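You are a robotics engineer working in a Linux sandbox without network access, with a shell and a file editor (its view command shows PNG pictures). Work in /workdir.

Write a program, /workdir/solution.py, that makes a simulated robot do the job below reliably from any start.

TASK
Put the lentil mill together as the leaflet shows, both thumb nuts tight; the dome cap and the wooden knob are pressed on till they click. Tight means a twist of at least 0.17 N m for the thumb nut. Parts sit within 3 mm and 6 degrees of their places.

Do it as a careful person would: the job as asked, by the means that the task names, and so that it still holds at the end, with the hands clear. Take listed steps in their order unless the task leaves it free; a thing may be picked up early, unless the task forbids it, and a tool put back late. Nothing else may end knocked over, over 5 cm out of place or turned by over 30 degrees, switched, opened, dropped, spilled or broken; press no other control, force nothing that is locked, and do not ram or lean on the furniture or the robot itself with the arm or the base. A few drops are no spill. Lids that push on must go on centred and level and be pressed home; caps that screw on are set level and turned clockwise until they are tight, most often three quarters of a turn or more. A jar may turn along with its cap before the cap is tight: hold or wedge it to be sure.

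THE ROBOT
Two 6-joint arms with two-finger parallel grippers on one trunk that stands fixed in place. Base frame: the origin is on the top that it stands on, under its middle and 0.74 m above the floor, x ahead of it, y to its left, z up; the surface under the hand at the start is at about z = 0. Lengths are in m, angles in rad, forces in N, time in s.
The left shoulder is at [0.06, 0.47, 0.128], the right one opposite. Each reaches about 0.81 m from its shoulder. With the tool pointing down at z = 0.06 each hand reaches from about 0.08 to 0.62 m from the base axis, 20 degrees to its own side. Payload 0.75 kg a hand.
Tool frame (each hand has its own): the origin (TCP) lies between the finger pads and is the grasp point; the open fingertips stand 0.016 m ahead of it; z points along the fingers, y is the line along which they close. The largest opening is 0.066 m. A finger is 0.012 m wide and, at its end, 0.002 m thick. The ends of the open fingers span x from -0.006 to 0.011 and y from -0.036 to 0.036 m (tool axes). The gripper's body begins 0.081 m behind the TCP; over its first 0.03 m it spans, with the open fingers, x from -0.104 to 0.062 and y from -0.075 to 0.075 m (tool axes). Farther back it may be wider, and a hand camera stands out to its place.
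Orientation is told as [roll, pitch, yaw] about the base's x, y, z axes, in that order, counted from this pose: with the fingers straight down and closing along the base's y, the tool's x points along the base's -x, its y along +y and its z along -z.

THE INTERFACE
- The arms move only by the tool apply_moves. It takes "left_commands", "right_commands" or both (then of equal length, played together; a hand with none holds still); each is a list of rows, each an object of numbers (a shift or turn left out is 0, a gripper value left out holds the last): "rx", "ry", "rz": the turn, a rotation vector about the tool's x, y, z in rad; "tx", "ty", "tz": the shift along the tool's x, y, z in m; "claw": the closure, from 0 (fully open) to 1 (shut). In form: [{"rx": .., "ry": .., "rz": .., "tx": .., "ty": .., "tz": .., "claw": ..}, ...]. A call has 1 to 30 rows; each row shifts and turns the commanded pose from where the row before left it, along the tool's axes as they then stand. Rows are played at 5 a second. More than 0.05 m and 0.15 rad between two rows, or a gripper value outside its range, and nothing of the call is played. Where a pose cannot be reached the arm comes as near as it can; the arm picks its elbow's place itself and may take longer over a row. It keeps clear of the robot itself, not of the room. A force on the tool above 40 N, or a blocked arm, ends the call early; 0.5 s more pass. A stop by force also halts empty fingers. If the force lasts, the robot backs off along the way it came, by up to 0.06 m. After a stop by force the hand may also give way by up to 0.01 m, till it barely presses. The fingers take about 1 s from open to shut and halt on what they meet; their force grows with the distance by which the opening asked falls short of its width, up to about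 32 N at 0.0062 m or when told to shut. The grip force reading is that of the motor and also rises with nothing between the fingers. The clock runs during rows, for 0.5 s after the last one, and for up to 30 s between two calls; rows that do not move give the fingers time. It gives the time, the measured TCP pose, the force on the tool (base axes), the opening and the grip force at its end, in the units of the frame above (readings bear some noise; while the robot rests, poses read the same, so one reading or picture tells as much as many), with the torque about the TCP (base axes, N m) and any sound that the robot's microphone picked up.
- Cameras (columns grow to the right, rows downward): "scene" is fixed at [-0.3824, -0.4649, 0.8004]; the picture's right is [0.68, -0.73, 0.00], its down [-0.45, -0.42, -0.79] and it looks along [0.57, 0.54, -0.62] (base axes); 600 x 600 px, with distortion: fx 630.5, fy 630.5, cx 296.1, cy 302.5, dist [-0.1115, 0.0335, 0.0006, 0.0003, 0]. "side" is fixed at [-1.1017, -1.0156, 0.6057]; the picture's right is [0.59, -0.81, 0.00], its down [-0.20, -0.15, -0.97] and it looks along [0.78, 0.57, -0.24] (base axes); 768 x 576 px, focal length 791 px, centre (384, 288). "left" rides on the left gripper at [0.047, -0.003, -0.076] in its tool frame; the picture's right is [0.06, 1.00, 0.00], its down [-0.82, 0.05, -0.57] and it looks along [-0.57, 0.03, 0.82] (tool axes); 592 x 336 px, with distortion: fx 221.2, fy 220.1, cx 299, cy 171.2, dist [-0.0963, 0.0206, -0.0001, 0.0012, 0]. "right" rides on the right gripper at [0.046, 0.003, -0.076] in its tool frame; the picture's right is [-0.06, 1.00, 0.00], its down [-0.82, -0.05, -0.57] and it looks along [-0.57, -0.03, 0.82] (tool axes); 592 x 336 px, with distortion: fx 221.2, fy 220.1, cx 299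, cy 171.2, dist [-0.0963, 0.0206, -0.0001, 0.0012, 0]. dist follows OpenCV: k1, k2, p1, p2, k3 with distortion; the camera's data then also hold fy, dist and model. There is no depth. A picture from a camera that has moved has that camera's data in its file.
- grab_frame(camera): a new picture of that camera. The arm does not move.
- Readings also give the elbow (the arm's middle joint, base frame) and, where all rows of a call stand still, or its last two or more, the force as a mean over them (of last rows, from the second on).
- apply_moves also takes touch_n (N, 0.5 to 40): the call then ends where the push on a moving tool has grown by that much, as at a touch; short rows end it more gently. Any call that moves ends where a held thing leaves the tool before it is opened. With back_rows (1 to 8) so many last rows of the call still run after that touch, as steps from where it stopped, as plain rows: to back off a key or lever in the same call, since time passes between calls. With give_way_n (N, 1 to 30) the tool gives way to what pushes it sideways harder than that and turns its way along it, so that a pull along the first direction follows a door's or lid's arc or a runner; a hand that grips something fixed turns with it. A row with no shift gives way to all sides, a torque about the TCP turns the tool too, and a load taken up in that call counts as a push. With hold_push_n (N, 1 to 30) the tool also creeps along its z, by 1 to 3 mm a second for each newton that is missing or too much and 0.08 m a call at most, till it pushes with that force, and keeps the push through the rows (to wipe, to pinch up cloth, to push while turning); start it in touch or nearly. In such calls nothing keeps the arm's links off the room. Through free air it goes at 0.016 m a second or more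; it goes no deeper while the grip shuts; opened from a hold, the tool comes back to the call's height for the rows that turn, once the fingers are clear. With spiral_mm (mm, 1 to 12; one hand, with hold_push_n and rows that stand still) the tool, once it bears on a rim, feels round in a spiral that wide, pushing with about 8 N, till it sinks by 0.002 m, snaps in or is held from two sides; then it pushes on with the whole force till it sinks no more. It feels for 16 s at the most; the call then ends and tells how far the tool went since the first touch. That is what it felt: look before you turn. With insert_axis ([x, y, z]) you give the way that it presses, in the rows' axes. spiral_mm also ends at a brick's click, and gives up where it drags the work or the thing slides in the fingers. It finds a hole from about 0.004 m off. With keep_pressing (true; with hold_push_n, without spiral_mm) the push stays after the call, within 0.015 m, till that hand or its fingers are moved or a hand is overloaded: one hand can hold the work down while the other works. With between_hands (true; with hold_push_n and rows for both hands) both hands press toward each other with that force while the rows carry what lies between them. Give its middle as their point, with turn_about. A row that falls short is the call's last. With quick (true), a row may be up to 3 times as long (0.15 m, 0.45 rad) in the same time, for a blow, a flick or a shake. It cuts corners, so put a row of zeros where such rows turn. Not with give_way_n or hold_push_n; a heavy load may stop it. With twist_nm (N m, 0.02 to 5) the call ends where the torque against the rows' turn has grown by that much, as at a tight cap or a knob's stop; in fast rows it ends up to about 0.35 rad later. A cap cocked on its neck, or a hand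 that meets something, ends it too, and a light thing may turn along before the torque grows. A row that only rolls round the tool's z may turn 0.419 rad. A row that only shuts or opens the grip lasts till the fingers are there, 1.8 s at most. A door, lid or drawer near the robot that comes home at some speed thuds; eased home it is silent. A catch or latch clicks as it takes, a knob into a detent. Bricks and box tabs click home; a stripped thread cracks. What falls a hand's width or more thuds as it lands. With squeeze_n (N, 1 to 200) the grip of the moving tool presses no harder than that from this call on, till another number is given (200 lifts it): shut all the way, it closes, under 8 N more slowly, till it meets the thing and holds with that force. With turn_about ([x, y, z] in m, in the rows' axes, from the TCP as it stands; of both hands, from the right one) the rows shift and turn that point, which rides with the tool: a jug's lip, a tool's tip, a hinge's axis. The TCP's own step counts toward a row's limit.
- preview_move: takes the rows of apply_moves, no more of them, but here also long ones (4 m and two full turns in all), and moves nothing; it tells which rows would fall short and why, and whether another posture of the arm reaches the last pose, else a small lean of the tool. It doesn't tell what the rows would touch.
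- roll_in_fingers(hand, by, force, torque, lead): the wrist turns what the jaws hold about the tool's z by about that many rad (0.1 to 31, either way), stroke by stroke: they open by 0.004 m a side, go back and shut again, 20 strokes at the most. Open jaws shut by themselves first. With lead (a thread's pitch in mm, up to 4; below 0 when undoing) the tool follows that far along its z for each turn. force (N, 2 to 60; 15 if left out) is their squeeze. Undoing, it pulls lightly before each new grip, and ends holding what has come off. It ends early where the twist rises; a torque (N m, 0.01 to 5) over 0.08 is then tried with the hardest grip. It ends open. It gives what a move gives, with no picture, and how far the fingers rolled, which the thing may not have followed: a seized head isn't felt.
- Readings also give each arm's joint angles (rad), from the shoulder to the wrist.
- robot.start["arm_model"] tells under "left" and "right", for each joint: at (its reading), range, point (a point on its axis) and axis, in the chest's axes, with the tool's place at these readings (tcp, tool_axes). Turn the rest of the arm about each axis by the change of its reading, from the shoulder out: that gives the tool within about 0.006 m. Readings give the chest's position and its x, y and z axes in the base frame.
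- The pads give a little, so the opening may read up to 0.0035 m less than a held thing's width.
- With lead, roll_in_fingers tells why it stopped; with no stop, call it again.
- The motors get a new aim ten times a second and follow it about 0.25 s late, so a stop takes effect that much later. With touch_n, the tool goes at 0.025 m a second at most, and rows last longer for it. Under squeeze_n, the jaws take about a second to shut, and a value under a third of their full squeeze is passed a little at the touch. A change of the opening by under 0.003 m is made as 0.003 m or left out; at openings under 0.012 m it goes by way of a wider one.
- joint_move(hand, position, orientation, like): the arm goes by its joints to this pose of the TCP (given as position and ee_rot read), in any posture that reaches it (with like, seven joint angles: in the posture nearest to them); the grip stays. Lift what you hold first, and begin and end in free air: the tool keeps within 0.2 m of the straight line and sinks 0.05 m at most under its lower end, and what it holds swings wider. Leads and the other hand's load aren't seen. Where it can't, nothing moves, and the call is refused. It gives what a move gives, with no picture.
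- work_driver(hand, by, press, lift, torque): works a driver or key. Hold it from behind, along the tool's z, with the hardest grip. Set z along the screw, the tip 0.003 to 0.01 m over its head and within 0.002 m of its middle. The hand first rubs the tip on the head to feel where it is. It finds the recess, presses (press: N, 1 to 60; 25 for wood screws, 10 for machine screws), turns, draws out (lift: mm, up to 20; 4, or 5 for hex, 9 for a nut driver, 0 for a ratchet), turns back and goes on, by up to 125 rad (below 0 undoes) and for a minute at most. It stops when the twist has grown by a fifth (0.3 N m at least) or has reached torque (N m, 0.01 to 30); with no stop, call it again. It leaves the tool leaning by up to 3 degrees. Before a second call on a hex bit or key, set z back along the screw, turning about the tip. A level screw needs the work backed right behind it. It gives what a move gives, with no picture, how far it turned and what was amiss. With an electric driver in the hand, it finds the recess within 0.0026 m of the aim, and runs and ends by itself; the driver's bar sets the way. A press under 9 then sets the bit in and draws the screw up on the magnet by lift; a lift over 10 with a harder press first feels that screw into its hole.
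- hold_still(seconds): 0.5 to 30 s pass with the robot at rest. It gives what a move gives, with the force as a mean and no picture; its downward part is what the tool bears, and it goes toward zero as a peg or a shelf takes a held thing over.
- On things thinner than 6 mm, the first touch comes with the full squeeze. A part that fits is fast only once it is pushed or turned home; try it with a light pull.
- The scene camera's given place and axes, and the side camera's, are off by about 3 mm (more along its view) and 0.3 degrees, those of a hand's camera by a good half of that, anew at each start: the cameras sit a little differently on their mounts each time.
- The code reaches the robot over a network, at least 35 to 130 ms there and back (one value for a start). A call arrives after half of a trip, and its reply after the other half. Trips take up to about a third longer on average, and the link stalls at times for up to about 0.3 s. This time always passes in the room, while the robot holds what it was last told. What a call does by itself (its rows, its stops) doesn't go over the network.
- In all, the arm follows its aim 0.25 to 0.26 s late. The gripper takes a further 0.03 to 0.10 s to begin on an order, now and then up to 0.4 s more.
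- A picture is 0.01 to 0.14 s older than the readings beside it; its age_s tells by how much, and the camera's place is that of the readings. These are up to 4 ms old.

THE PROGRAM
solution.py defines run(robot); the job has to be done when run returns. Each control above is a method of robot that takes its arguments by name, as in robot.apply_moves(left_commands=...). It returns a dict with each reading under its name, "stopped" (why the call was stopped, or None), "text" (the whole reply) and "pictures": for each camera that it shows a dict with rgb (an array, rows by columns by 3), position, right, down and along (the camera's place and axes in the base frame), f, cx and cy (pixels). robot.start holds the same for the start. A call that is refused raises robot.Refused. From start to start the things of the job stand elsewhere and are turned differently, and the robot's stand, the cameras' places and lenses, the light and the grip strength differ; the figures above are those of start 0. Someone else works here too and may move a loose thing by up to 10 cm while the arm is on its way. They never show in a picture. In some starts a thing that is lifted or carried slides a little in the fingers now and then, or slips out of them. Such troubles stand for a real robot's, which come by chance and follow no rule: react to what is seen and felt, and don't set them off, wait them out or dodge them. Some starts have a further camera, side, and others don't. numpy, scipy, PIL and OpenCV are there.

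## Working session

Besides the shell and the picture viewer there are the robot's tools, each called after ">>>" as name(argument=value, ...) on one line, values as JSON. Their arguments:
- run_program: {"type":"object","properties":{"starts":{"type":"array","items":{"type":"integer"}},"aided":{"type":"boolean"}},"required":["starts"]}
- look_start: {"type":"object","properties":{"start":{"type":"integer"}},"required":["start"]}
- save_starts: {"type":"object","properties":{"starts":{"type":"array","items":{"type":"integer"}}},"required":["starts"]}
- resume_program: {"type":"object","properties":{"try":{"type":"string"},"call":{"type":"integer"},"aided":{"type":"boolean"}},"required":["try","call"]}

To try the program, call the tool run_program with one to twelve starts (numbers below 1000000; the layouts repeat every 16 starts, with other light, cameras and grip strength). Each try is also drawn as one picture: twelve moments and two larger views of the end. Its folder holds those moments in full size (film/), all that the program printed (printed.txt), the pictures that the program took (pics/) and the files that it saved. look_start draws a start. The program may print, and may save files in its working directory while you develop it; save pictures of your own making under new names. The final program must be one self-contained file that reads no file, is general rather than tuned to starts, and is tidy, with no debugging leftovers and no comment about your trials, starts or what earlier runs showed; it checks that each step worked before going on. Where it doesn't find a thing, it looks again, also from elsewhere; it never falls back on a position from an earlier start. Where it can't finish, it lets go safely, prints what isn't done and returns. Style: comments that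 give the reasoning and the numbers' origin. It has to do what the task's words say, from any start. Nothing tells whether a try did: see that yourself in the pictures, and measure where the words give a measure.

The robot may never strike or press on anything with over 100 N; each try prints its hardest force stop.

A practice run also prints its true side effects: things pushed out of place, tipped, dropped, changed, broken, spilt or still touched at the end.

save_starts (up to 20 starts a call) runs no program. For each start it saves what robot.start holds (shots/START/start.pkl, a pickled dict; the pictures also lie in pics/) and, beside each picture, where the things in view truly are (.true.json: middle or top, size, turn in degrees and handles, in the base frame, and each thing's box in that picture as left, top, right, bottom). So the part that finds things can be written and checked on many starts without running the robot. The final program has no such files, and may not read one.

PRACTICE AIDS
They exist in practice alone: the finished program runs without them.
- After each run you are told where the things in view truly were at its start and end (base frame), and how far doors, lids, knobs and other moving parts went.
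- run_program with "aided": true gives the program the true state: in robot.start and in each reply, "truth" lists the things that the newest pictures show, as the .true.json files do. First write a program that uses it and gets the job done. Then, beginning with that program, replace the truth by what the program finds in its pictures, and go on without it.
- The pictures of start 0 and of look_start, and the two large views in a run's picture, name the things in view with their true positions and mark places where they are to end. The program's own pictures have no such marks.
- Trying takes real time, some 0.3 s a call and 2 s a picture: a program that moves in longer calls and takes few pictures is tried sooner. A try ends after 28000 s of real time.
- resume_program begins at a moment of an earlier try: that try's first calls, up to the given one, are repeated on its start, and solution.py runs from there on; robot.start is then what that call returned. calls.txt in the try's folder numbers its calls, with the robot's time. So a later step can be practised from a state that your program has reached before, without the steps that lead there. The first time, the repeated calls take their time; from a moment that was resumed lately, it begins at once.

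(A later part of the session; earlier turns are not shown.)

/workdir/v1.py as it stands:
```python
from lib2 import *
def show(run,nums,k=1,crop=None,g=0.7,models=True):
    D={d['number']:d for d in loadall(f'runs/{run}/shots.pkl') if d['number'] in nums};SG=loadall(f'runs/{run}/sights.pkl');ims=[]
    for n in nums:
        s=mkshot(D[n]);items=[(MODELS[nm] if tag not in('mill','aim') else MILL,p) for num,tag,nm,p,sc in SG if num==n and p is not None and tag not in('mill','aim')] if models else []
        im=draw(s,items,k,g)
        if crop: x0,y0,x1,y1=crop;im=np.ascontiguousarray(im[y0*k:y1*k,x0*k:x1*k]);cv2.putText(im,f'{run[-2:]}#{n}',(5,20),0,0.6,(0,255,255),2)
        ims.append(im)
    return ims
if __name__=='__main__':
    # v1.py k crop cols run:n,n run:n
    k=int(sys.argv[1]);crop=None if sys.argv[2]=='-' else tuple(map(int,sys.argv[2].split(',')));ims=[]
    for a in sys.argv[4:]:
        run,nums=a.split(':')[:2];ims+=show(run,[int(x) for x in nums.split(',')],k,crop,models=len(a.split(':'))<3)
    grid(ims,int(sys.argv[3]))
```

```bash
cd /workdir && export OPENBLAS_NUM_THREADS=1 && python3 v1.py 2 100,0,500,300 2 023_start47:86,93:x 023_start47:94,101:x && sed -n 460,520p runs/023_start47/dev.txt | cut -c1-220
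```

```text
   #122 aim 0.67 89 [ 0.5  0.3  0.5 -0.   0.2  0.7] 
   #122 crank 0.45 280 [  0.9  -0.7  -0.   -9.8  -2.2 313.1] 
   #123 held 0.67 112 [369.5   6.6 157.2] -30 [ 0.   0.1 -0.1 -0.3 -1.   2. ] T[365, 8, 172] -167 0
   #123 aim 0.7 51 [ 0.6  0.3  0.2 -0.1  0.5  0.2] 
   #123 crank 0.34 275 [  0.8  -0.5   0.5  -2.6  -0.1 150.7] 
TROUBLE the crank is not made out ['advance:2519', 'lower:2121', 'take_aim:2076', 'sight_crank:2088']
ROUND wooden knob held 12 1277.6
   #124 held 0.67 112 [369.6   6.9 157.3] -30 [-0.   0.   0.  -0.2 -1.   1.7] T[365, 8, 172] -167 0
   #125 held 0.69 115 [223.  159.8  23.4] -59 [-0.2 -0.1  0.1  0.2 -4.9 -1.1] T[220, 162, 38] 164 1
   set down [-0.8  0.1 -0.  -2.7  5.8  4.9]
  plan wooden knob 0.908 [array([-11.5, -60.3]), array([-11.5, -30.4])]
   #126 loose 0.69 168 [221.5 160.4   0.9] -60  T[218, 162, 15] 172 0
   arrive [ 1.3 -0.5  1.7] [-1.9 -0.1  0.5]
   arrive [-0.6  0.1  0. ] [-2.2 -3.5  4.3]
   opening 24.8 26.6 30.0
   #127 held 0.62 118 [221.6 160.1   0.5] -62 [-0.2 -0.8  0.4 -0.3 -1.7 27.4] T[219, 162, 15] 172 0
   CHECK wooden knob held 718
ROUND wooden knob held 13 1303.0
   #128 held 0.71 118 [344.1   4.2 168.2] -31 [-0.1 -0.1  0.2  0.8 -1.8 -5.6] T[340, 5, 182] -157 0
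   #128 aim 0.68 104 [ 0.5  0.4  0.5 -0.   0.3  0.4] 
   #128 crank 0.48 302 [ 1.  -0.6  0.1 -6.   0.5 41.3] 
   #129 held 0.7 117 [352.5   3.5 157.3] -30 [ 0.  -0.1 -0.   0.9 -0.5 -6.3] T[349, 5, 172] -157 0
   #129 aim 0.74 85 [0.4 0.3 0.4 0.  0.3 0.5] 
   #129 crank 0.44 274 [  1.   -0.5  -0.2  -8.2  -1.4 326.9] 
   settle 0 [ 0.2 -0.2  0.8]
   over [-0.3  0.3 15.6 -0.7  0.6 -1.6]
   dipped [ 0.5 -1.2  9.7 -0.7  0.7 -2.1] [ 1.6 -3.4  4. ] 
   sunk 1.5 [  1.3  -1.3   7.9 -11.9 -10.9   2.4] [ 3.6 -5.2  2.8] 
   #130 crank 0.3 258 [  1.8  -0.2   1.   47.1   8.3 173.3] 
TROUBLE the crank is not made out ['advance:2519', 'seat_part:2456', 'set_knob:2328', 'sight_crank:2088']
ROUND wooden knob held 14 1315.5
   #131 held 0.67 117 [373.1   5.6 150.5] -30 [-0.   0.1 -0.1 -0.4 -1.3  2.8] T[369, 7, 165] -157 1
   #132 held 0.69 119 [222.9 159.2  22.5] -59 [-0.3 -0.   0.2  0.1 -5.1 -0.6] T[220, 161, 37] 174 1
   set down [-0.7  0.8  0.1  1.9  1.5 -0.9]
  plan wooden knob 0.783 [array([-11.5, -59.9]), array([-11.5, -30.4])]
   #133 loose 0.62 171 [221.1 160.    0.8] -60  T[218, 162, 15] 173 0
   arrive [0.5 0.1 1.5] [-2.8  1.5  1.1]
   opening 24.8 26.6 30.5
   #134 held 0.65 114 [220.4 159.6   0.3] -62 [ 0.1 -0.7  0.5 -0.5 -2.  41.7] T[217, 161, 15] 172 0
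   CHECK wooden knob held 745
ROUND wooden knob held 15 1338.9
   #135 held 0.68 114 [344.6   4.5 169.1] -30 [-0.  -0.1  0.1  1.3 -1.8 -9.3] T[341, 6, 183] -156 1
   #135 aim 0.7 107 [ 0.6  0.3  0.5 -0.   0.3  0.6] 
   #135 crank 0.47 281 [  0.8  -0.7  -0.1  -7.8   0.1 244.9] 
   #136 held 0.68 114 [364.9   6.  157.1] -30 [ 0.   0.   0.   0.6  0.4 -4.5] T[361, 7, 172] -156 0
   #136 aim 0.71 57 [ 0.6  0.4  0.3 -0.3  0.5  0.6] 
   #136 crank 0.43 264 [  0.6  -0.8   0.1  -8.8  -1.5 335.7] 
   settle 0 [ 0.9 -1.2  2.2]
   settle 1 [-0.7  0.9 -1.6]
   settle 2 [-0.1  0.7  3. ]
   settle 3 [0.2 0.3 1.4]
   over [-0.3 -0.1 14.9 -5.4 -6.3 -1.9]
   dipped [-1.7  0.9  8.3 11.7  7.7 -2.9] [-9.2 13.4 -5.6] 
   sunk 1.5 [-0.7 -0.3  1.   1.6  1.4  1.5] [  9.5 -16.1   3.2] 
   #137 crank 0.42 225 [  1.2  -1.    0.6  -1.    4.1 271.3] 
   knob on 1.066 11.893
   CHECK wooden knob perched 760
ROUND wooden knob perched 16 1364.5
   #138 mill 0.59 158 [-0.1 -0.2  0.7  1.9 -0.5  2. ] 
   #138 loose 0.36 90 [374.5   7.1 140.7] -30 [ 3.7 -0.1 -1.5 -7.6 -2.2  0. ] T[430, 115, 12] 11 71
   #139 mill 0.5 121 [  1.4  -0.8   1.1  -2.2 -16.5 -10.7] 
```

View /workdir/tmp/a.png

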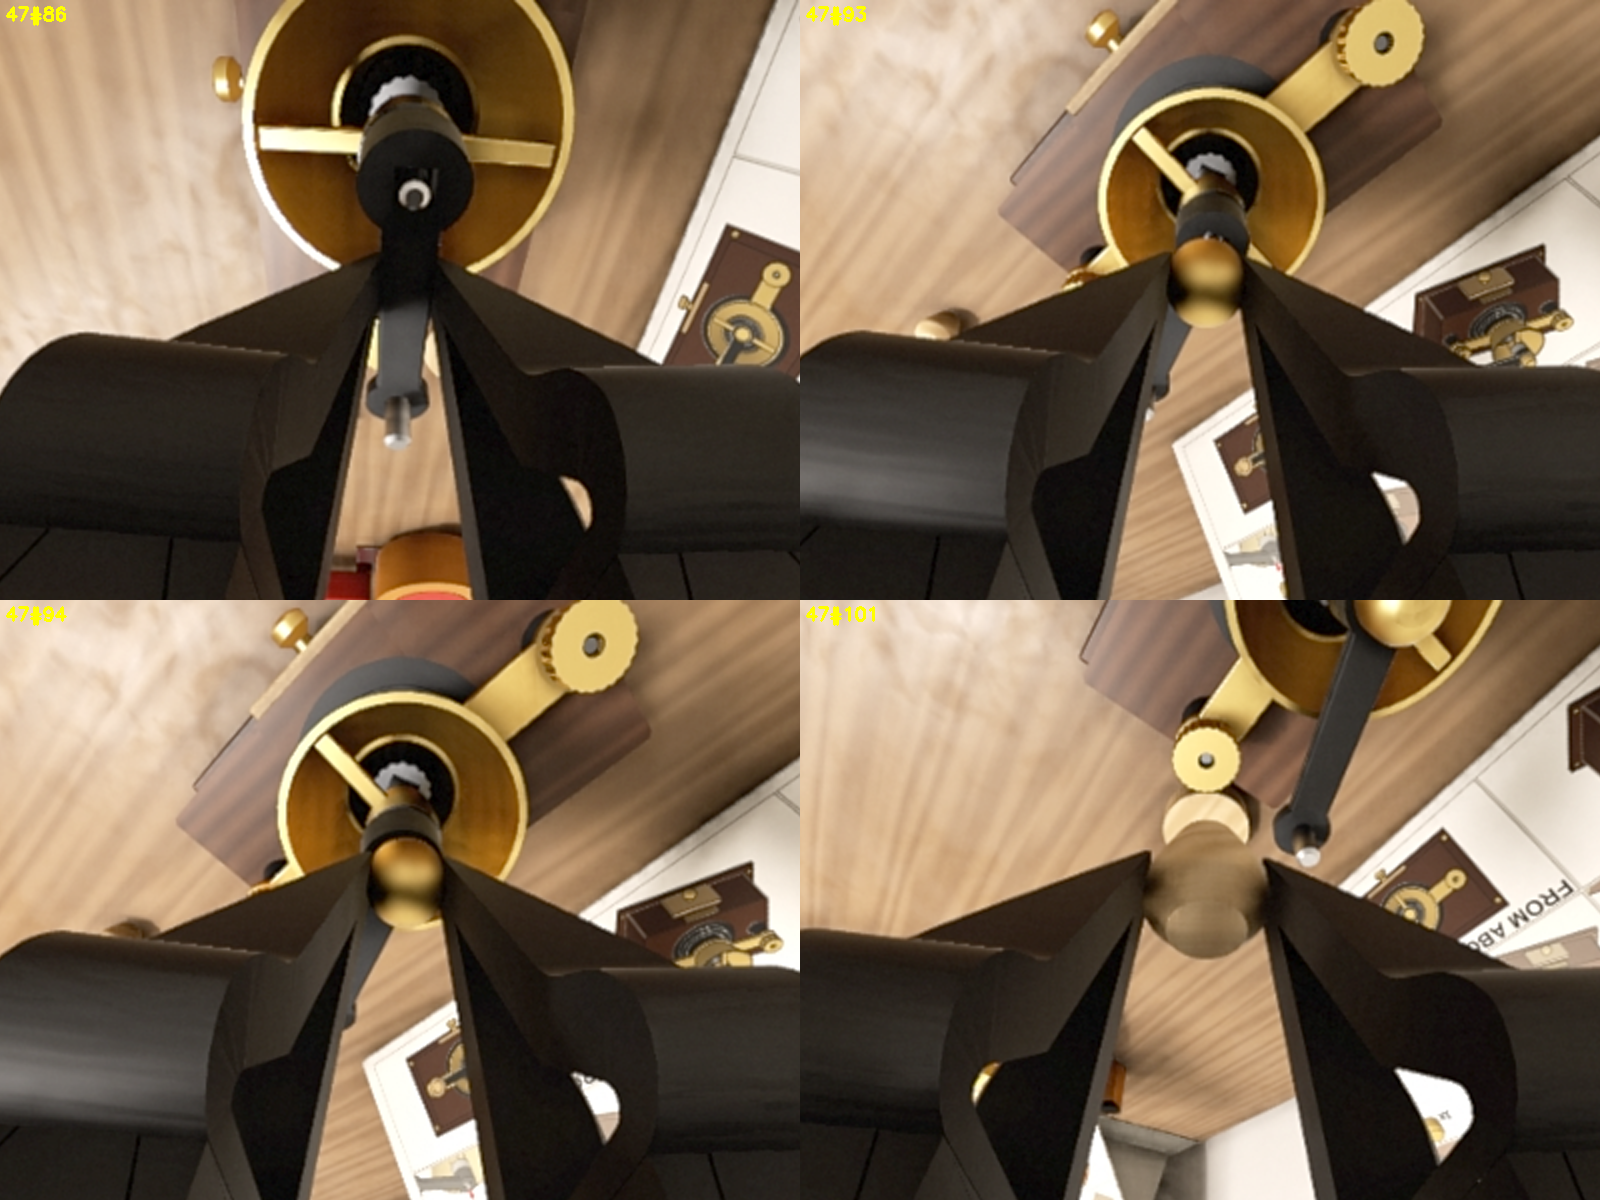

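```bash
cd /workdir && for d in runs/023_start*; do echo $d; awk '/STEP mill crank/,/STEP dome cap/' $d/dev.txt | grep -E "held 0|sunk|wiggle" | tail -3 | cut -c1-150; grep -E " crank 0" $d/dev.txt | head -3 | cut -c1-100; done 2>&1 | head -90; grep -n "def seek" -A28 src/c_vision.py
```

```text
runs/023_start43
   #90 held 0.62 213 [346.8  68.8 154. ] -90 [ 0.   0.   0.   0.1  0.1 -0.6] T[345, 38, 166] -90 0
   sunk -3.0 [ 0.4 -0.7 -1.1 -4.9 -2.5 -1.6] [ 6.7 -8.9  5.5] 
   #91 held 0.51 217 [347.2  68.2 131.9] -90 [ 0.  -0.1  0.  -0.2  7.  -0. ] T[346, 37, 144] -90 0
  plan mill crank 0.084 [array([ 0. , -0.1]), array([  0. , -90.4])]
   #106 crank 0.68 196 [ 0.5 -0.6  0.2  0.2  3.1 35.4] 
   #107 crank 0.63 167 [ 0.5 -0.6  0.3 -0.1  4.1 35.5] 
runs/023_start44
   #94 held 0.55 237 [350.7  69.5 152.4] -90 [-0.   0.   0.  -0.4  0.4  0.7] T[344, 40, 165] -90 0
   sunk -3.0 [ 0.8 -2.6 -1.8 -4.  -1.8 -0.9] [ 4.  -6.3  8.9] 
   #95 held 0.47 202 [352.6  66.7 130.3] -90 [-0.5  0.1  0.7 -0.2 28.  -2.2] T[346, 38, 143] -90 3
  plan mill crank 0.627 [array([-11.5, -51.6]), array([-11.5, -89.7])]
   #106 crank 0.68 186 [ 0.7 -0.6  0.1  1.2  2.6 10.3] 
   #107 crank 0.69 164 [ 0.8 -0.6  0.1  0.5  2.7  9.6] 
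runs/023_start45
   #92 held 0.57 227 [343.2  69.6 149.4] -90 [-0.1  0.   0.2 -0.8 -2.2  0.9] T[347, 40, 161] -90 1
   sunk -3.0 [-0.5 -1.2 -1.5 -4.7 -2.7 -2.6] [ 3.  -5.1  9.9] 
   #93 held 0.53 211 [342.2  67.4 131.2] -90 [-0.1 -0.1  0.2  1.  11.6 -3.1] T[346, 38, 144] -90 1
  plan mill crank 0.605 [array([ -5.7, 179.8]), array([ -5.7, -90.1])]
   #103 crank 0.69 188 [ 0.   0.7  0.4 -9.8 -4.5 14.7] 
   #104 crank 0.69 167 [ 0.   0.7  0.4 -9.3 -2.  15.3] 
runs/023_start46
   #82 held 0.63 212 [349.1 118.1 154.3] -90 [-0.   0.  -0.  -0.1  0.8  0.2] T[346, 89, 166] -90 0
   sunk -3.0 [-0.9 -1.2 -1.6 -2.2  4.  -0.9] [ 4.2 -5.5  8.4] 
   #83 held 0.52 200 [348.8 117.9 130.4] -90 [-0.2 -0.   0.5  0.6 17.1  0.9] T[345, 88, 143] -90 2
  plan mill crank 0.025 [array([  0. , -60.1]), array([  0. , -90.1])]
   #97 crank 0.65 201 [ 0.2  0.6  0.4 -5.5 -1.2  2.3] 
   #98 crank 0.66 179 [ -0.1   0.8   0.7 -10.6  -1.    0.6] 
runs/023_start47
   wiggle 0 [ 0.8 -1.5 -5.  -3.6  1.7  0.7] [-12.6  14.    6.2]
   sunk -3.0 [ 0.7 -1.6 -3.1 -1.4  3.6  1.4] [-13.1  15.7  -6.8] 
   #86 held 0.58 210 [350.5  67.7 133.9] -90 [  1.   -0.2  -4.5   1.5 138.8 -10.4] T[347, 36, 142] -89 8
  plan mill crank 0.3 [array([  0. , 179.8]), array([  0. , -90.4])]
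   #101 crank 0.34 211 [ 0.8 -0.4  0.3 -2.6  3.7 97.6] 
   #106 crank 0.33 196 [  0.6  -0.6   0.8  -9.5  -1.2 136. ] 
runs/023_start48
   #96 held 0.63 210 [342.9 114.7 152.1] -90 [ 0.   0.  -0.  -0.9  0.4  0.2] T[346, 87, 164] -90 1
   sunk -3.0 [ 0.4 -0.5 -1.8  0.5 -1.7  2.5] [ 3.2 -4.6  7.8] 
   #97 held 0.51 192 [344.5 115.  130.7] -90 [-0.1  0.2  0.5 -0.3 16.1  3.8] T[346, 87, 143] -90 2
  plan mill crank 0.032 [array([  0. , -30.2]), array([  0. , -90.2])]
   #112 crank 0.68 193 [ 0.4 -1.1  0.3  1.   4.  27.6] 
   #113 crank 0.7 168 [ 0.6 -1.1  0.3 -0.6  2.7 24.2] 
runs/023_start50
   wiggle 0 [  0.2   0.3  -5.1 -37.2  -2.7 -10.9] [  4.5 -17.1   8.1]
   sunk -3.0 [ -0.2   2.1   5.6 -13.   -5.9  -7.9] [-8.5  3.3 -6.8] 
   #83 held 0.6 218 [340.8  69.3 138.6] -90 [-0.8 -0.  -0.5  0.8 -3.8 -2.8] T[345, 40, 152] -90 1
  plan mill crank 0.417 [array([  -5.7, -150.2]), array([ -5.7, -89.7])]
   #96 crank 0.69 183 [ 0.4 -0.1  0.3 -2.2  1.  58.8] 
   #97 crank 0.76 141 [ 0.5 -0.2  0.3 -1.6  1.5 59. ] 
runs/023_start51
   #96 held 0.52 216 [346.9  68.7 152.5] -90 [ 0.   0.   0.  -0.4 -0.  -0.2] T[346, 39, 165] -90 0
   sunk -3.0 [-0.2 -1.  -1.5 -0.6  3.2  1. ] [ 4.3 -6.7  8.8] 
   #97 held 0.51 191 [346.8  67.3 130.7] -89 [-0.2 -0.2  0.3  0.6 13.7 -8.6] T[346, 37, 144] -89 2
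  plan mill crank 0.409 [array([  -5.7, -150.2]), array([ -5.7, -89.9])]
   #112 crank 0.59 190 [ 0.1 -0.3  0.4 -3.1 -2.4 16.2] 
   #113 crank 0.56 163 [ 0.1 -0.3  0.2 -0.4  0.1 17.9] 
runs/023_start52
   #89 held 0.61 214 [351.  69. 154.] -90 [ 0.1 -0.  -0.2 -0.4  1.6  0.4] T[346, 39, 166] -90 0
   sunk -3.0 [-0.2 -0.6 -1.  -6.4 -3.   1.4] [  8.1 -12.9   5.5] 
   #90 held 0.56 212 [351.4  68.5 131.7] -90 [-0.2 -0.   0.  -0.   3.8  0.1] T[346, 39, 144] -90 0
  plan mill crank 0.242 [array([   0. , -179.9]), array([  0. , -90.1])]
   #98 crank 0.73 147 [ 1.  -0.3  0.3 -2.6  0.3 17.3] 
   #99 crank 0.7 146 [ 1.  -0.3  0.4 -3.3  2.1 17.4] 
runs/023_start53
   #83 held 0.56 233 [345.8  72.  151.7] -90 [ 0.1  0.  -0.1 -0.1  7.5  0.3] T[346, 40, 164] -90 1
   sunk -3.0 [-0.  -1.3 -0.9 -3.9  2.4  5.8] [ 2.5 -3.   8.3] 
   #84 held 0.58 226 [346.   70.3 131.6] -89 [-0.1 -0.  -0.1 -0.6  7.  -0.4] T[347, 38, 144] -90 1
  plan mill crank 0.937 [array([-11.5, 179.8]), array([-11.5, -89.7])]
   #102 crank 0.69 202 [ 0.5 -0.2  0.3 -4.7 -2.  19.6] 
   #103 crank 0.71 173 [ 0.6 -0.3  0.2 -4.4 -1.1 21. ] 
runs/023_start54
   #101 held 0.56 218 [345.3  70.8 155. ] -90 [ 0.  -0.  -0.  -0.5  0.8 -0.7] T[345, 39, 167] -90 0
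   sunk -3.0 [-0.  -1.7 -0.8 -3.2  0.2 -1.5] [ 5.3 -8.   5.4] 
   #102 held 0.55 217 [347.   69.8 131.6] -90 [ 0.1 -0.1 -0.1  0.2  2.6 -0.2] T[346, 38, 144] -90 0
  plan mill crank 0.095 [array([   0. , -149.9]), array([  0. , -89.6])]
   #110 crank 0.67 187 [ 0.9 -0.3  0.5 -3.8  1.6 26.4] 
   #111 crank 0.66 159 [ 1.  -0.3  0.4 -3.1  3.4 26.9] 
runs/023_start55
   #84 held 0.59 226 [346.1  67.6 152.9] -90 [ 0.   0.  -0.   1.1  0.5 -1.7] T[344, 39, 165] -90 1
   sunk -3.0 [-0.1 -1.  -0.8 -4.7 -4.6  0.2] [ 4.  -5.1  8.1] 
   #85 held 0.59 225 [346.8  66.1 131.6] -90 [ 0.  -0.  -0.2  0.7  7.7  1. ] T[345, 37, 144] -90 1
  plan mill crank 0.395 [array([  -5.7, -150. ]), array([ -5.7, -90.3])]
   #98 crank 0.74 124 [ 0.3 -0.8  0.3 -1.7  2.2  3.9] 
   #99 crank 0.76 114 [ 0.3 -0.7  0.3 -1.3  0.7  3.2] 
202:def seek(shot, model, guesses, info, reach, others=(), tries=2, reaches=(4, 3, 2, 2)):
203-    """Slides each guess (base frame) over the shot by up to reach px, and fits the best few."""
204-    found = []
205-    for guess in guesses:
206-        pose = inverse(shot.pose) @ guess
207-        outline = Outline(shot, model, pose, others)
208-        if len(outline.points) >= 12:
209-            scores = outline.slide(reach)
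210-            row, column = np.unravel_index(scores.argmax(), scores.shape)
211-            found.append((scores[row, column], outline, pose, np.array([column, row]) - reach))
212-    sights = []
213-    for _, outline, pose, shift in sorted(found, key=lambda f: -f[0])[:tries]:
214-        J = pose_rows(outline, pose)
215-        step = np.linalg.solve(J.T @ J + info, J.T @ (outline.normals @ shift))
216-        sights.append(Sight(shot, model, nudge(pose, step), info, pose, others, reaches))
217-    return max(sights, key=lambda s: s.score, default=None)
218-
219-
220-class TopView:
221-    """The table in a shot, drawn as from straight above, 1 mm to the pixel, for finding flat outlines."""
222-
223-    LEVEL = 0.015   # the height that is drawn true
224-
225-    def __init__(self, shot, area, blockers):
226-        """area is the lowest and highest (x, y) to draw; what the hull of each cloud in blockers covers is left out."""
227-        self.eye = shot.pose[:3, 3]
228-        self.corner = np.maximum(area[0], self.eye[:2] - 0.25)
229-        x, y = np.meshgrid(*[np.arange(low, max(low + 0.01, high), MM)
230-                             for low, high in zip(self.corner, np.minimum(area[1], self.eye[:2] + 0.25))])
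```

```bash
cd /workdir && for k in 48 52; do echo == $k; awk '/STEP ring burr/,/STEP hopper/' runs/023_start$k/dev.txt | grep -v CHECK | cut -c1-210 | tail -32; done; echo == 53; awk '/STEP hopper/,/STEP thumb/' runs/023_start53/dev.txt | grep -v CHECK | cut -c1-200 | tail -22;  echo == 50; awk '/STEP mill crank/,/STEP dome/' runs/023_start50/dev.txt | grep -v CHECK | cut -c1-200 | tail -16
```

```text
== 48
   arrive [-0.1 -0.4  2. ] [-2.8 -2.4 -1.2]
   arrive [-0.7 -0.4  0.2] [-0.8  2.6 -1.1]
   opening 47.0 47.8 27.9
   SLID 0.3
   #62 held 0.57 223 [342.6 114.6  70.6] -177 [  -1.5   -0.7    0.7    4.  -158.9    2.2] T[346, 119, 80] 93 9
TROUBLE row 1 steps farther than a row can; nothing moved ['advance:2526', 'take_up_again:2492', 'seat_part:2456', 'slide_down:2151', 'sink:2135', 'glide:1081', 'play:1022', 'g:2618', 'call:67', '_answer:53']
ROUND ring burr held 4 479.6
TROUBLE row 1 steps farther than a row can; nothing moved ['take_stock:2499', 'relax:1151', 'play:1022', 'g:2618', 'call:67', '_answer:53']
ROUND ring burr held 5 479.6
   #63 held 0.59 231 [342.6 114.8  70.5] -178 [-0.  -0.1 -0.1  4.8 -0.5 12. ] T[346, 119, 80] 93 9
   #64 held 0.62 286 [141.2 239.5  23.5] -120 [-0.1 -0.2  0.1  5.5  2.5 -3.4] T[143, 242, 34] 150 2
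   set down [  0.8  -1.9   1.1 -13.4  -4.5  -6.1]
  plan ring burr 0.023 [array([   0. , -119.7]), array([ 0. , -0.2])]
   #65 loose 0.7 314 [140.2 240.9  -0.4] -120  T[142, 243, 10] 150 0
   arrive [-0.8 -0.5  2.3] [-4.7 -1.1  3.2]
   arrive [ 0.3 -0.4  0.4] [-3.  -2.3  5.4]
   opening 46.3 47.8 28.0
   #66 held 0.65 277 [140.8 240.6  -0.4] -120 [ 0.  -0.6 -0.  -0.1 -0.8  1.1] T[142, 243, 10] 149 0
ROUND ring burr held 6 507.4
   #67 held 0.6 277 [338.9 117.3 163.8] -1 [-0.1 -0.   0.2 -1.  -2.3  1.4] T[342, 121, 174] -91 1
   #67 aim 0.74 597 [-0.2  0.  -0.   0.3 -1.2  0.2] 
   #68 held 0.7 242 [341.3 117.7  75. ] 0 [ 0.  -0.  -0.2  0.8  0.8  1.3] T[344, 121, 85] -90 1
   #68 aim 0.72 404 [ 0.   0.7  0.1  0.4 -0.4  0.4] 
   settle 0 [ 1.4 -0.6  3.8]
   settle 1 [-0.6 -1.8 -1. ]
   settle 2 [ 0.7 -0.8  0.9]
   settle 3 [ 0.8 -0.  -1.5]
   over [-0.6 -0.2 12.5 -1.7 -5.4  4.1]
   dipped [-0.3 -0.3  3.4  6.6  2.2  3.5] [-1.6  1.9  0.5] 
   sunk -3.0 [-0.2 -0.5  0.1 -3.5 -3.7  2.1] [ 1.3 -3.6 10.5] 
   #69 held 0.65 234 [342.4 116.6  66.5] 0 [ 0.  -0.  -0.1  0.8 -2.   2.5] T[345, 120, 76] -90 0
STEP hopper loose 1 536.8
== 52
TROUBLE the ring burr does not go all the way down ['advance:2519', 'seat_part:2456', 'slide_down:2156']
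ROUND ring burr perched 3 430.9
   #52 loose 0.62 286 [351.2  69.   71.3] -175 [  0.5   0.5   5.4 -39.1  49.2  90.5] T[345, 70, 80] -87 11
   arrive [-1.1 -0.6 -0.1] [-5.2 -0.   0.5]
   opening 47.0 47.8 25.9
   SLID 0.314
   #53 held 0.64 233 [350.2  67.3  70.8] -177 [  -2.    -0.3    0.5   -0.4 -194.9   40.3] T[346, 70, 80] -87 11
TROUBLE row 1 steps farther than a row can; nothing moved ['advance:2526', 'take_up_again:2492', 'seat_part:2456', 'slide_down:2151', 'sink:2135', 'glide:1081', 'play:1022', 'g:2618', 'call:67', '_answer:53']
ROUND ring burr held 4 444.7
TROUBLE row 1 steps farther than a row can; nothing moved ['take_stock:2499', 'relax:1151', 'play:1022', 'g:2618', 'call:67', '_answer:53']
ROUND ring burr held 5 444.7
   #54 held 0.65 229 [350.2  67.4  70.7] -177 [ 0.   0.  -0.  -1.6 -0.9  3.2] T[346, 70, 80] -87 11
   #55 held 0.72 274 [162.5 181.1  21.1] -121 [-0.2  0.   0.4 -2.  -5.7 12.1] T[156, 182, 32] -30 1
   set down [ 0.2 -1.3  0.7 -4.3 -1.4  0.6]
  plan ring burr 0.028 [array([   0., -120.]), array([ 0. , -0.1])]
   #56 loose 0.69 307 [160.3 181.9  -0.1] -120  T[154, 182, 10] -30 0
   arrive [ 1.6 -0.6  0.9] [-4.6 -5.4  2.7]
   arrive [-0.6 -0.7  1.7] [-1.6 -1.3  1.8]
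   arrive [-0.6  0.5 -0.1] [-1.4  2.9 -3.2]
   opening 46.4 47.8 25.9
   #57 held 0.63 282 [161.2 181.7  -0.1] -120 [ 0.3 -0.1 -0.  -1.5 -1.4  3.2] T[155, 182, 10] -30 0
ROUND ring burr held 6 474.7
   #58 held 0.55 283 [348.8  69.  165.4] -1 [-0.1 -0.   0.2 -1.4 -2.5  0.6] T[343, 70, 175] 89 1
   #58 aim 0.73 600 [ 0.1 -0.   0.3 -0.1  0.3  0.4] 
   #59 held 0.71 253 [350.9  69.   75. ] 0 [ 0.1  0.  -0.2 -0.1  2.  -1.1] T[345, 71, 84] 90 1
   #59 aim 0.73 397 [ 0.  -0.1  0.3 -0.3 -0.1  0.6] 
   settle 0 [ 0.2 -0.3  1.8]
   over [-0.   0.1  9.2 -0.8 -1.8  2.5]
   dipped [ 0.5 -0.2  3.9  4.   2.4  1.3] [-0.6 -0.9  2.1] 
   sunk -3.0 [0.3 0.  0.3 1.1 0.3 1.2] [ 3.4 -4.8 10.5] 
   #60 held 0.7 235 [351.4  68.4  66.3] 0 [-0.1  0.  -0.  -0.5 -3.3  3.2] T[346, 70, 76] 90 0
STEP hopper loose 1 496.3
== 53
   opening 17.8 19.2 23.2
   #54 held 0.76 406 [335.1 376.3   0.6] 56 [-0.   0.1 -0.  -3.6 -0.5  0.5] T[339, 375, 18] -124 0
ROUND hopper held 2 451.2
   #55 held 0.7 411 [344.6  74.6 162.9] 90 [ 0.1 -0.1  2.4  2.4  1.2  2.1] T[346, 73, 180] -90 0
   #55 aim 0.59 377 [-0.2  0.2 -0.1 -0.3 -0.2  0.6] 
   #56 held 0.75 410 [343.9  71.7 125.5] 90 [-0.1 -0.   0.2  1.  -1.2 -0. ] T[345, 70, 143] -90 1
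   #56 aim 0.61 316 [ 0.1  0.  -0.  -0.1 -0.2  0.2] 
   settle 0 [ 1.1 -1.8  4.4]
   settle 1 [ 0.7 -0.8  0.5]
   settle 2 [ 0.3 -0.5  1.1]
   over [ -0.4   0.5  41.6 -14.6  -8.8  -2.4]
   dipped [ 0.4 -1.1 28.4 -0.6  3.2 -1.5] [-1.9  1.3  0.6] 
   sunk 15.1 [ 1.1 -2.  17.  -3.6 -0.9 -2. ] [ 0.7 -0.7  2. ] 
   sunk 9.8 [ 0.5 -1.1 14.5 -2.6  1.1 -1.7] [ 2.8 -3.4 10.8] 
   felt  since the first touch: [-0.0003, 0.0016, -0.0142] | stopped in row 5 (left hand): it sank and bears again, or is held from two sides; the commanded pose is now the measured one
   wiggle 0 [  0.8   0.4   0.5  -9.3 -14.1  -1.4] [ 1.8 -3.7  1.9]
   sunk -3.0 [  1.1  -0.5   3.9 -12.4 -13.1  -0.9] [-6.1  8.6 -4.5] 
   #57 held 0.72 365 [345.4  70.5  89.8] 90 [ 0.3  0.2  0.  -6.7  9.2 -0.6] T[346, 69, 108] -90 0
TROUBLE the hopper does not go all the way down ['advance:2519', 'seat_part:2456', 'slide_down:2156']
ROUND hopper perched 3 481.0
   #58 loose 0.85 545 [344.7  70.3  86. ] 90 [ 0.4 -0.6 -0.1 -0.8 -4.3 -0.9] T[345, 69, 104] -90 0
STEP thumb nut loose 1 483.2
== 50
   #81 aim 0.64 81 [-0.1 -0.1 -0.1  0.1 -0.1 -0.5] 
   #82 held 0.58 223 [340.1  67.7 156.6] -90 [-0.   0.   0.  -0.3 -0.4  0.5] T[345, 38, 169] -90 0
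   #82 aim 0.54 65 [-0.3  0.  -0.1  0.1 -0.2 -0.4] 
   settle 0 [-0.4 -0.7  2.2]
   settle 1 [ 0.2 -0.9  0.7]
   settle 2 [-0.6  0.   1.6]
   over [  0.3   0.4  20.5 -16.  -11.   -0.4]
   dipped [ 0.3  0.2 10.3 -1.6 -0.6  0.3] [0.  0.8 1.7] 
   felt  since the first touch: [-0.0007, 0.0014, -0.0027]
   wiggle 0 [  0.2   0.3  -5.1 -37.2  -2.7 -10.9] [  4.5 -17.1   8.1]
   sunk -3.0 [ -0.2   2.1   5.6 -13.   -5.9  -7.9] [-8.5  3.3 -6.8] 
   #83 held 0.6 218 [340.8  69.3 138.6] -90 [-0.8 -0.  -0.5  0.8 -3.8 -2.8] T[345, 40, 152] -90 1
TROUBLE the mill crank does not go all the way down ['advance:2519', 'seat_part:2456', 'slide_down:2156']
ROUND mill crank perched 4 1022.6
   #84 loose 0.51 243 [340.5  69.  130.4] -87 [-0.1  0.4 -2.2  7.  -0.3 49.5] T[347, 38, 143] -87 4
STEP dome cap loose 1 1024.7
```

```bash
cd /workdir && for d in runs/023_start*; do echo $d; awk '/STEP ring burr/,/STEP hopper/' $d/dev.txt | grep -v CHECK | awk '/ring burr held/{f=1} f' | grep -E "over|dipped|sunk|wiggle|felt|held 0|TROUBLE" | head -8 | tail -7 | cut -c1-130 | awk '/TROUBLE/{exit} 1'; done
```

```text
runs/023_start43
   #59 held 0.57 245 [346.7  70.4  74.7] 180 [ 0.2  0.  -0.2 -0.6  3.6 -4.9] T[345, 71, 84] 91 1
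   over [ 0.1  0.  12.1 -4.1 -5.1  1. ]
   dipped [ 1.  -0.3  7.3  0.8 -3.   3.3] [-1.3  1.3  4.4] 
   felt  since the first touch: [-0.0007, 0.0007, -0.0076] | stopped in row 5 (left hand): it sank and bears again, or is held fro
   wiggle 0 [ 0.1  0.7 -0.6  0.8 -1.1  3.6] [-1.1  1.9  0.2]
   sunk -3.0 [ 0.   0.6 -0.5  0.8 -2.1  1.9] [-2.8  4.1 -1.2] 
   #60 held 0.64 191 [346.9  69.3  66.8] -180 [ 0.2 -0.1 -0.6 -1.6 -2.1 -9.1] T[346, 70, 76] 90 0
runs/023_start44
   #66 held 0.64 282 [348.4  73.4 165.5] 180 [-0.2  0.   0.2 -0.4 -7.6  7.8] T[342, 75, 175] 90 0
   #67 held 0.56 242 [350.9  71.   75.5] -179 [ 0.1  0.   0.   0.3  2.3 -3.7] T[344, 73, 85] 91 1
   over [-0.2 -0.3 11.2 -2.4 -4.  -1. ]
   dipped [ 0.1 -1.1  5.5  0.7  0.3 -0. ] [-0.1 -1.2  2. ] 
   sunk -3.0 [-0.2 -1.2  0.1 -6.7 -1.6  0.2] [ 2.8 -3.6  8.8] 
   #68 held 0.52 223 [351.6  68.9  66.5] -179 [  0.2   0.   -0.2   0.3   5.3 -19.4] T[345, 70, 76] 90 0
runs/023_start45
   #56 held 0.48 293 [338.6  71.4 162.8] 0 [ 0.   0.1  2.8 -1.3 19.2 -3.3] T[342, 72, 172] 90 3
   #57 held 0.59 258 [340.2  69.3  76. ] -1 [ 0.2 -0.2 -0.1  0.7 17.   6.4] T[344, 71, 85] 90 2
   over [ 0.7 -0.9 11.4 -6.6 -4.4  2.3]
   dipped [ 1.1 -0.4  5.3  0.4 -1.4  3.4] [-0.6 -0.3  3.6] 
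   sunk -3.0 [ 0.8 -0.5  0.2  0.3 -0.5 -0. ] [ 1.5 -2.   9.7] 
   #58 held 0.65 241 [342.3  68.1  66.7] 0 [-0.1  0.  -0.1 -0.9 -1.8  0.9] T[346, 70, 76] 90 1
runs/023_start46
   #54 held 0.56 271 [349.5 119.3 159.7] 0 [-0.1  0.1  0.1 -1.2 -4.5 -2.2] T[346, 121, 169] -91 1
   #55 held 0.69 235 [347.5 118.7  74.6] 0 [ 0.1 -0.1 -0.2  1.   1.5  5.8] T[344, 120, 84] -90 1
   over [ 0.  -0.7 10.6 -4.6 -4.4 -0.5]
   dipped [-0.4  0.4  1.4 12.4  7.2 -0.9] [-5.3  4.5 -1.5] 
   sunk -3.0 [ 0.4 -0.2  0.2  2.1 -0.8  0.5] [ 1.6 -1.5 10.3] 
   #56 held 0.66 222 [349.  118.1  66.6] 0 [ 0.1  0.  -0.1  0.3 -0.3  2.5] T[345, 120, 76] -90 0
runs/023_start47
   #51 held 0.62 233 [349.4  69.1  73.6] 180 [ 0.2  0.1 -0.2 -0.9  1.6 -1.3] T[346, 70, 83] 90 1
   over [ 0.8 -0.3 11.3 -3.9 -5.6 -2.6]
   dipped [ 1.1 -1.   7.8 -3.   1.9  2.2] [-3.1  4.6  3.5] 
   felt  since the first touch: [-0.0009, 0.0014, -0.0074] | stopped in row 5 (left hand): it sank and bears again, or is held fro
   wiggle 0 [-0.2  0.5  0.4 -2.7  3.  -4.2] [-0.7  1.3  2.3]
   sunk -3.0 [-0.1  0.4  0.4 -4.6  2.6 -4.1] [-2.4  5.1  0.3] 
   #52 held 0.78 167 [349.1  68.6  66.6] 180 [ 0.1 -0.1 -0.1 -0.6 14.4 -6. ] T[346, 70, 77] 90 1
runs/023_start48
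   #59 held 0.61 249 [343.5 116.3  72.4] 180 [ 0.   0.1  0.  -0.4 -0.   3.6] T[346, 120, 82] 90 1
   over [ 0.1 -0.3 12.2 -8.9 -3.9  2.5]
   dipped [0.3 0.2 8.2 0.1 1.2 2.7] [-1.1  1.4  6.3] 
   felt  since the first touch: [-0.0018, 0.0013, -0.0045]
   wiggle 0 [ -1.1   1.2   3.9  -3.6 -11.3 -50.7] [-6.3  7.5 10. ]
   sunk -3.0 [ -0.4   0.7   3.9  -2.2  -0.5 -15.8] [-4.9  9.5 14.9] 
   #60 held 0.59 211 [341.1 113.4  71.2] 178 [  -3.1   -0.1   -1.4    1.4 -203.7   11.9] T[344, 118, 81] 97 12
runs/023_start50
   #53 held 0.54 255 [340.7  66.8  75. ] -179 [ 0.   0.   0.   0.4 -0.8 -9.4] T[345, 68, 85] 90 0
   over [-0.3 -0.  11.7 -3.7 -8.4 -0.6]
   dipped [-0.3  0.3  7.3  3.9 -3.8 -1.4] [-4.2  5.9  3.4] 
   felt  since the first touch: [0.0, 0.0005, -0.007] | stopped in row 5 (left hand): it sank and bears again, or is held from two
   wiggle 0 [ 0.1  0.7  0.2  3.8 -6.   0.9] [ 1.3 -0.9  0.3]
   sunk -3.0 [ 0.1  0.6  0.2  1.2 -4.4  0.9] [-3.   3.3 -2.1] 
   #54 held 0.49 216 [341.   68.6  66.6] -180 [ 0.2  0.  -0.4  1.  -3.9 -1.5] T[346, 70, 76] 90 0
runs/023_start51
   #65 held 0.59 249 [345.6  68.6  75.8] 0 [-0.   0.  -0.3 -0.2 -1.3  4.1] T[344, 69, 85] -90 0
   over [ 0.3  0.3  9.8 -5.8 -2.3 -1.4]
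   dipped [ 0.7  1.2  7.7 -0.9 -0.9 -1.3] [-0.3  0.9  1.7] 
   felt  since the first touch: [0.0006, -0.0001, -0.0002]
   wiggle 0 [ 1.3 -0.1  0.1 -9.9  2.3  9.4] [-0.5 -4.9 10. ]
   sunk -3.0 [  1.3  -0.1   0.  -10.4  -1.8  12.5] [-0.7 -4.7  7.2] 
   #66 held 0.53 232 [347.   69.6  66.5] 1 [ 0.2 -0.  -0.5 -2.1 -1.1  2.5] T[346, 70, 76] -89 0
runs/023_start52
   #50 held 0.65 241 [351.4  69.8  74.5] 179 [ 0.1  0.   0.1 -0.1 -0.7  6.9] T[345, 71, 84] -86 1
   over [ 0.7 -1.1 11.1 -4.8 -1.1 -2.8]
   dipped [ 1.5 -1.1  7.9 -1.9 -1.7 -4.4] [-4.   6.9  4.5] 
   felt  since the first touch: [0.0023, -0.0009, -0.006] | stopped in row 5 (left hand): it sank and bears again, or is held from
   wiggle 0 [  3.6  -1.9   1.6  14.2   4.7 -25.1] [ 1.2 -1.8 -0.4]
   sunk -3.0 [ 3.7 -2.3  1.7 -6.2 -7.9 -3.1] [ 6.4 -8.8  3. ] 
   #51 held 0.67 226 [350.9  67.4  72. ] -177 [  3.2  -0.2  -5.    3.1  88.  -59.2] T[346, 69, 82] -87 5
runs/023_start53
   #51 held 0.41 258 [344.8  71.2  74.5] -180 [ 0.1  0.1 -0.2  0.2  1.1 -2.8] T[346, 70, 84] 84 1
   over [-0.9  0.8 10.8 -1.9 -3.   1. ]
   dipped [-0.3 -0.2  8.   4.6 -4.5 -2.4] [-4.9  7.8  4.1] 
   felt  since the first touch: [-0.0001, -0.0004, -0.0088] | stopped in row 5 (left hand): it sank and bears again, or is held fr
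   wiggle 0 [-0.9 -0.1 -0.8 13.5 -2.8 73. ] [ 0.  -0.1  0. ]
   sunk -3.0 [-0.2  0.  -0.9 -2.5 -4.1 22. ] [-1.8 -3.4  1.3] 
   #52 held 0.47 208 [345.3  70.5  66.7] -178 [  0.2   0.1  -1.3   0.6   2.2 -13.7] T[346, 70, 77] 89 1
runs/023_start54
   #60 held 0.69 285 [345.4  69.9 169.7] 0 [-0.3 -0.1  0.2 -1.1 -8.6  2.3] T[345, 69, 179] -90 1
   #61 held 0.49 252 [346.2  72.2  75.6] 0 [ 0.2  0.1 -0.2  0.4  2.1  3.6] T[345, 71, 85] -90 1
   over [-0.6  0.2 11.  -6.5 -2.5  0.3]
   dipped [ 0.5 -0.8  5.9 -2.6 -1.4 -2. ] [-2.2  3.2  2.9] 
   sunk -3.0 [-0.2 -0.7  0.4 -0.8 -0.8 -3. ] [ 2.9 -3.8  9.8] 
   #62 held 0.42 229 [346.4  70.8  66.3] 1 [  0.1  -0.1  -0.1   0.2   0.9 -11.7] T[346, 70, 76] -90 0
runs/023_start55
   #53 held 0.54 279 [346.7  67.7 155.9] 0 [-0.1 -0.   0.1  0.9 -2.   0.4] T[345, 70, 165] -90 1
   #54 held 0.69 244 [346.1  69.   74.2] 0 [ 0.  -0.1 -0.1 -0.   0.4  1.4] T[345, 71, 84] -90 1
   over [-0.  -0.  10.9 -3.3 -0.4  2.5]
   dipped [ 0.5 -0.2  3.5  3.3  5.9  1.9] [-2.6  3.4  0.1] 
   sunk -3.0 [ 0.8 -0.4  0.8  0.6  1.7  2.6] [ 2.5 -2.9  9.9] 
   #55 held 0.67 228 [347.   67.7  66.8] 0 [-0.1  0.   0.   0.1 -5.7  1.5] T[346, 70, 76] -90 0
```

```bash
cd /workdir && for k in 43 47 48 50 52 53; do echo == $k; awk '/STEP ring burr/,/STEP hopper/' runs/023_start$k/dev.txt | awk '/ over /{exit} 1' | grep -E "plan|#.* (loose|held)" | tail -6 | cut -c1-130; done
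```

```text
== 43
  plan ring burr 1.082 [array([ -20.1, -129.3]), array([-20.1, -90.4])]
   #55 loose 0.67 338 [ 168.8 -123.2   -0.1] 141  T[167, -123, 10] 51 0
   #56 loose 0.67 335 [ 168.8 -122.9    0. ] 141  T[167, -123, 10] 51 0
   #57 held 0.59 284 [ 168.6 -123.2   -0.2] 141 [-0.3 -0.6  0.3 -2.3  2.1  0.7] T[167, -123, 10] 52 0
   #58 held 0.61 284 [346.5  67.2 155.6] 179 [-0.4  0.   0.4  1.  -8.4  9. ] T[345, 68, 165] 90 1
   #59 held 0.57 245 [346.7  70.4  74.7] 180 [ 0.2  0.  -0.2 -0.6  3.6 -4.9] T[345, 71, 84] 91 1
== 47
  plan ring burr 2.221 [array([ -37.2, -164. ]), array([-37.2, -75.4])]
   #47 loose 0.71 324 [ 92.7 -71.3   1.8] 91  T[89, -69, 10] 1 0
   #48 loose 0.7 323 [ 92.8 -71.6   1.5] 91  T[89, -69, 10] 1 0
   #49 held 0.69 250 [ 92.6 -71.8   1.5] 91 [-0.2 -0.9  0.1 -3.  -4.8  3.4] T[89, -69, 10] 2 0
   #50 held 0.66 252 [348.1  65.7 161.2] 180 [-0.2  0.   0.1 -0.8 -4.7 -1. ] T[345, 67, 171] 90 1
   #51 held 0.62 233 [349.4  69.1  73.6] 180 [ 0.2  0.1 -0.2 -0.9  1.6 -1.3] T[346, 70, 83] 90 1
== 48
  plan ring burr 0.1 [array([   0. , -140.4]), array([   0. , -120.2])]
   #56 loose 0.73 336 [272.7 -48.5  -0.8] 160  T[275, -45, 10] 70 0
   #57 held 0.67 290 [273.3 -49.1  -0.8] 160 [ 0.1 -0.6  0.1  0.3 -0.1 -0.5] T[276, -46, 10] 70 0
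   #58 held 0.7 291 [343.7 114.5 156.8] 180 [-0.1 -0.1  0.1 -0.2 -4.1 -0.4] T[346, 118, 166] 90 1
   #59 held 0.61 249 [343.5 116.3  72.4] 180 [ 0.   0.1  0.  -0.4 -0.   3.6] T[346, 120, 82] 90 1
== 50
  plan ring burr 0.427 [array([  -5.7, -150. ]), array([  -5.7, -119.7])]
   #50 loose 0.67 336 [199.3 -40.4   0.6] 149  T[204, -39, 10] 58 0
   #51 held 0.62 284 [199.2 -40.4   0.4] 148 [-0.1 -0.7  0.2 -0.2  0.6  4. ] T[204, -39, 10] 58 0
   #52 held 0.69 284 [339.1  65.6 168.2] 179 [-0.2  0.   0.2 -1.4 -6.   2. ] T[343, 67, 178] 90 1
   #53 held 0.54 255 [340.7  66.8  75. ] -179 [ 0.   0.   0.   0.4 -0.8 -9.4] T[345, 68, 85] 90 0
== 52
  plan ring burr 0.743 [array([-11.5, -94. ]), array([-11.5, -15.1])]
   #46 loose 0.73 320 [ 259.6 -100.1    0.7] 101  T[255, -99, 10] -169 0
   #47 loose 0.73 320 [259.3 -99.9   0.3] 101  T[255, -99, 10] -169 0
   #48 held 0.65 279 [ 259.8 -100.1    0.6] 101 [-0.2 -0.2 -0.3 -0.3 -0.3 -3. ] T[255, -99, 10] -169 0
   #49 held 0.57 278 [350.4  65.7 155. ] 179 [-0.4 -0.   0.6 -0.9 -8.3  4.1] T[345, 67, 164] -87 1
   #50 held 0.65 241 [351.4  69.8  74.5] 179 [ 0.1  0.   0.1 -0.1 -0.7  6.9] T[345, 71, 84] -86 1
== 53
  plan ring burr 1.664 [array([28.6, 21.5]), array([  28.6, -164.7])]
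   #48 loose 0.82 289 [97.3 23.1 -0.1] 7  T[97, 25, 10] -84 0
   #49 held 0.79 266 [97.  22.8 -0.1] 7 [ 0.4 -0.1  0.2  1.8  1.9  2.3] T[97, 25, 10] -84 0
   #50 held 0.61 262 [343.3  69.6 165.7] -179 [ -0.1   0.1   1.1   1.9  -3.1 -18.6] T[344, 69, 175] 86 1
   #51 held 0.41 258 [344.8  71.2  74.5] -180 [ 0.1  0.1 -0.2  0.2  1.1 -2.8] T[346, 70, 84] 84 1
```

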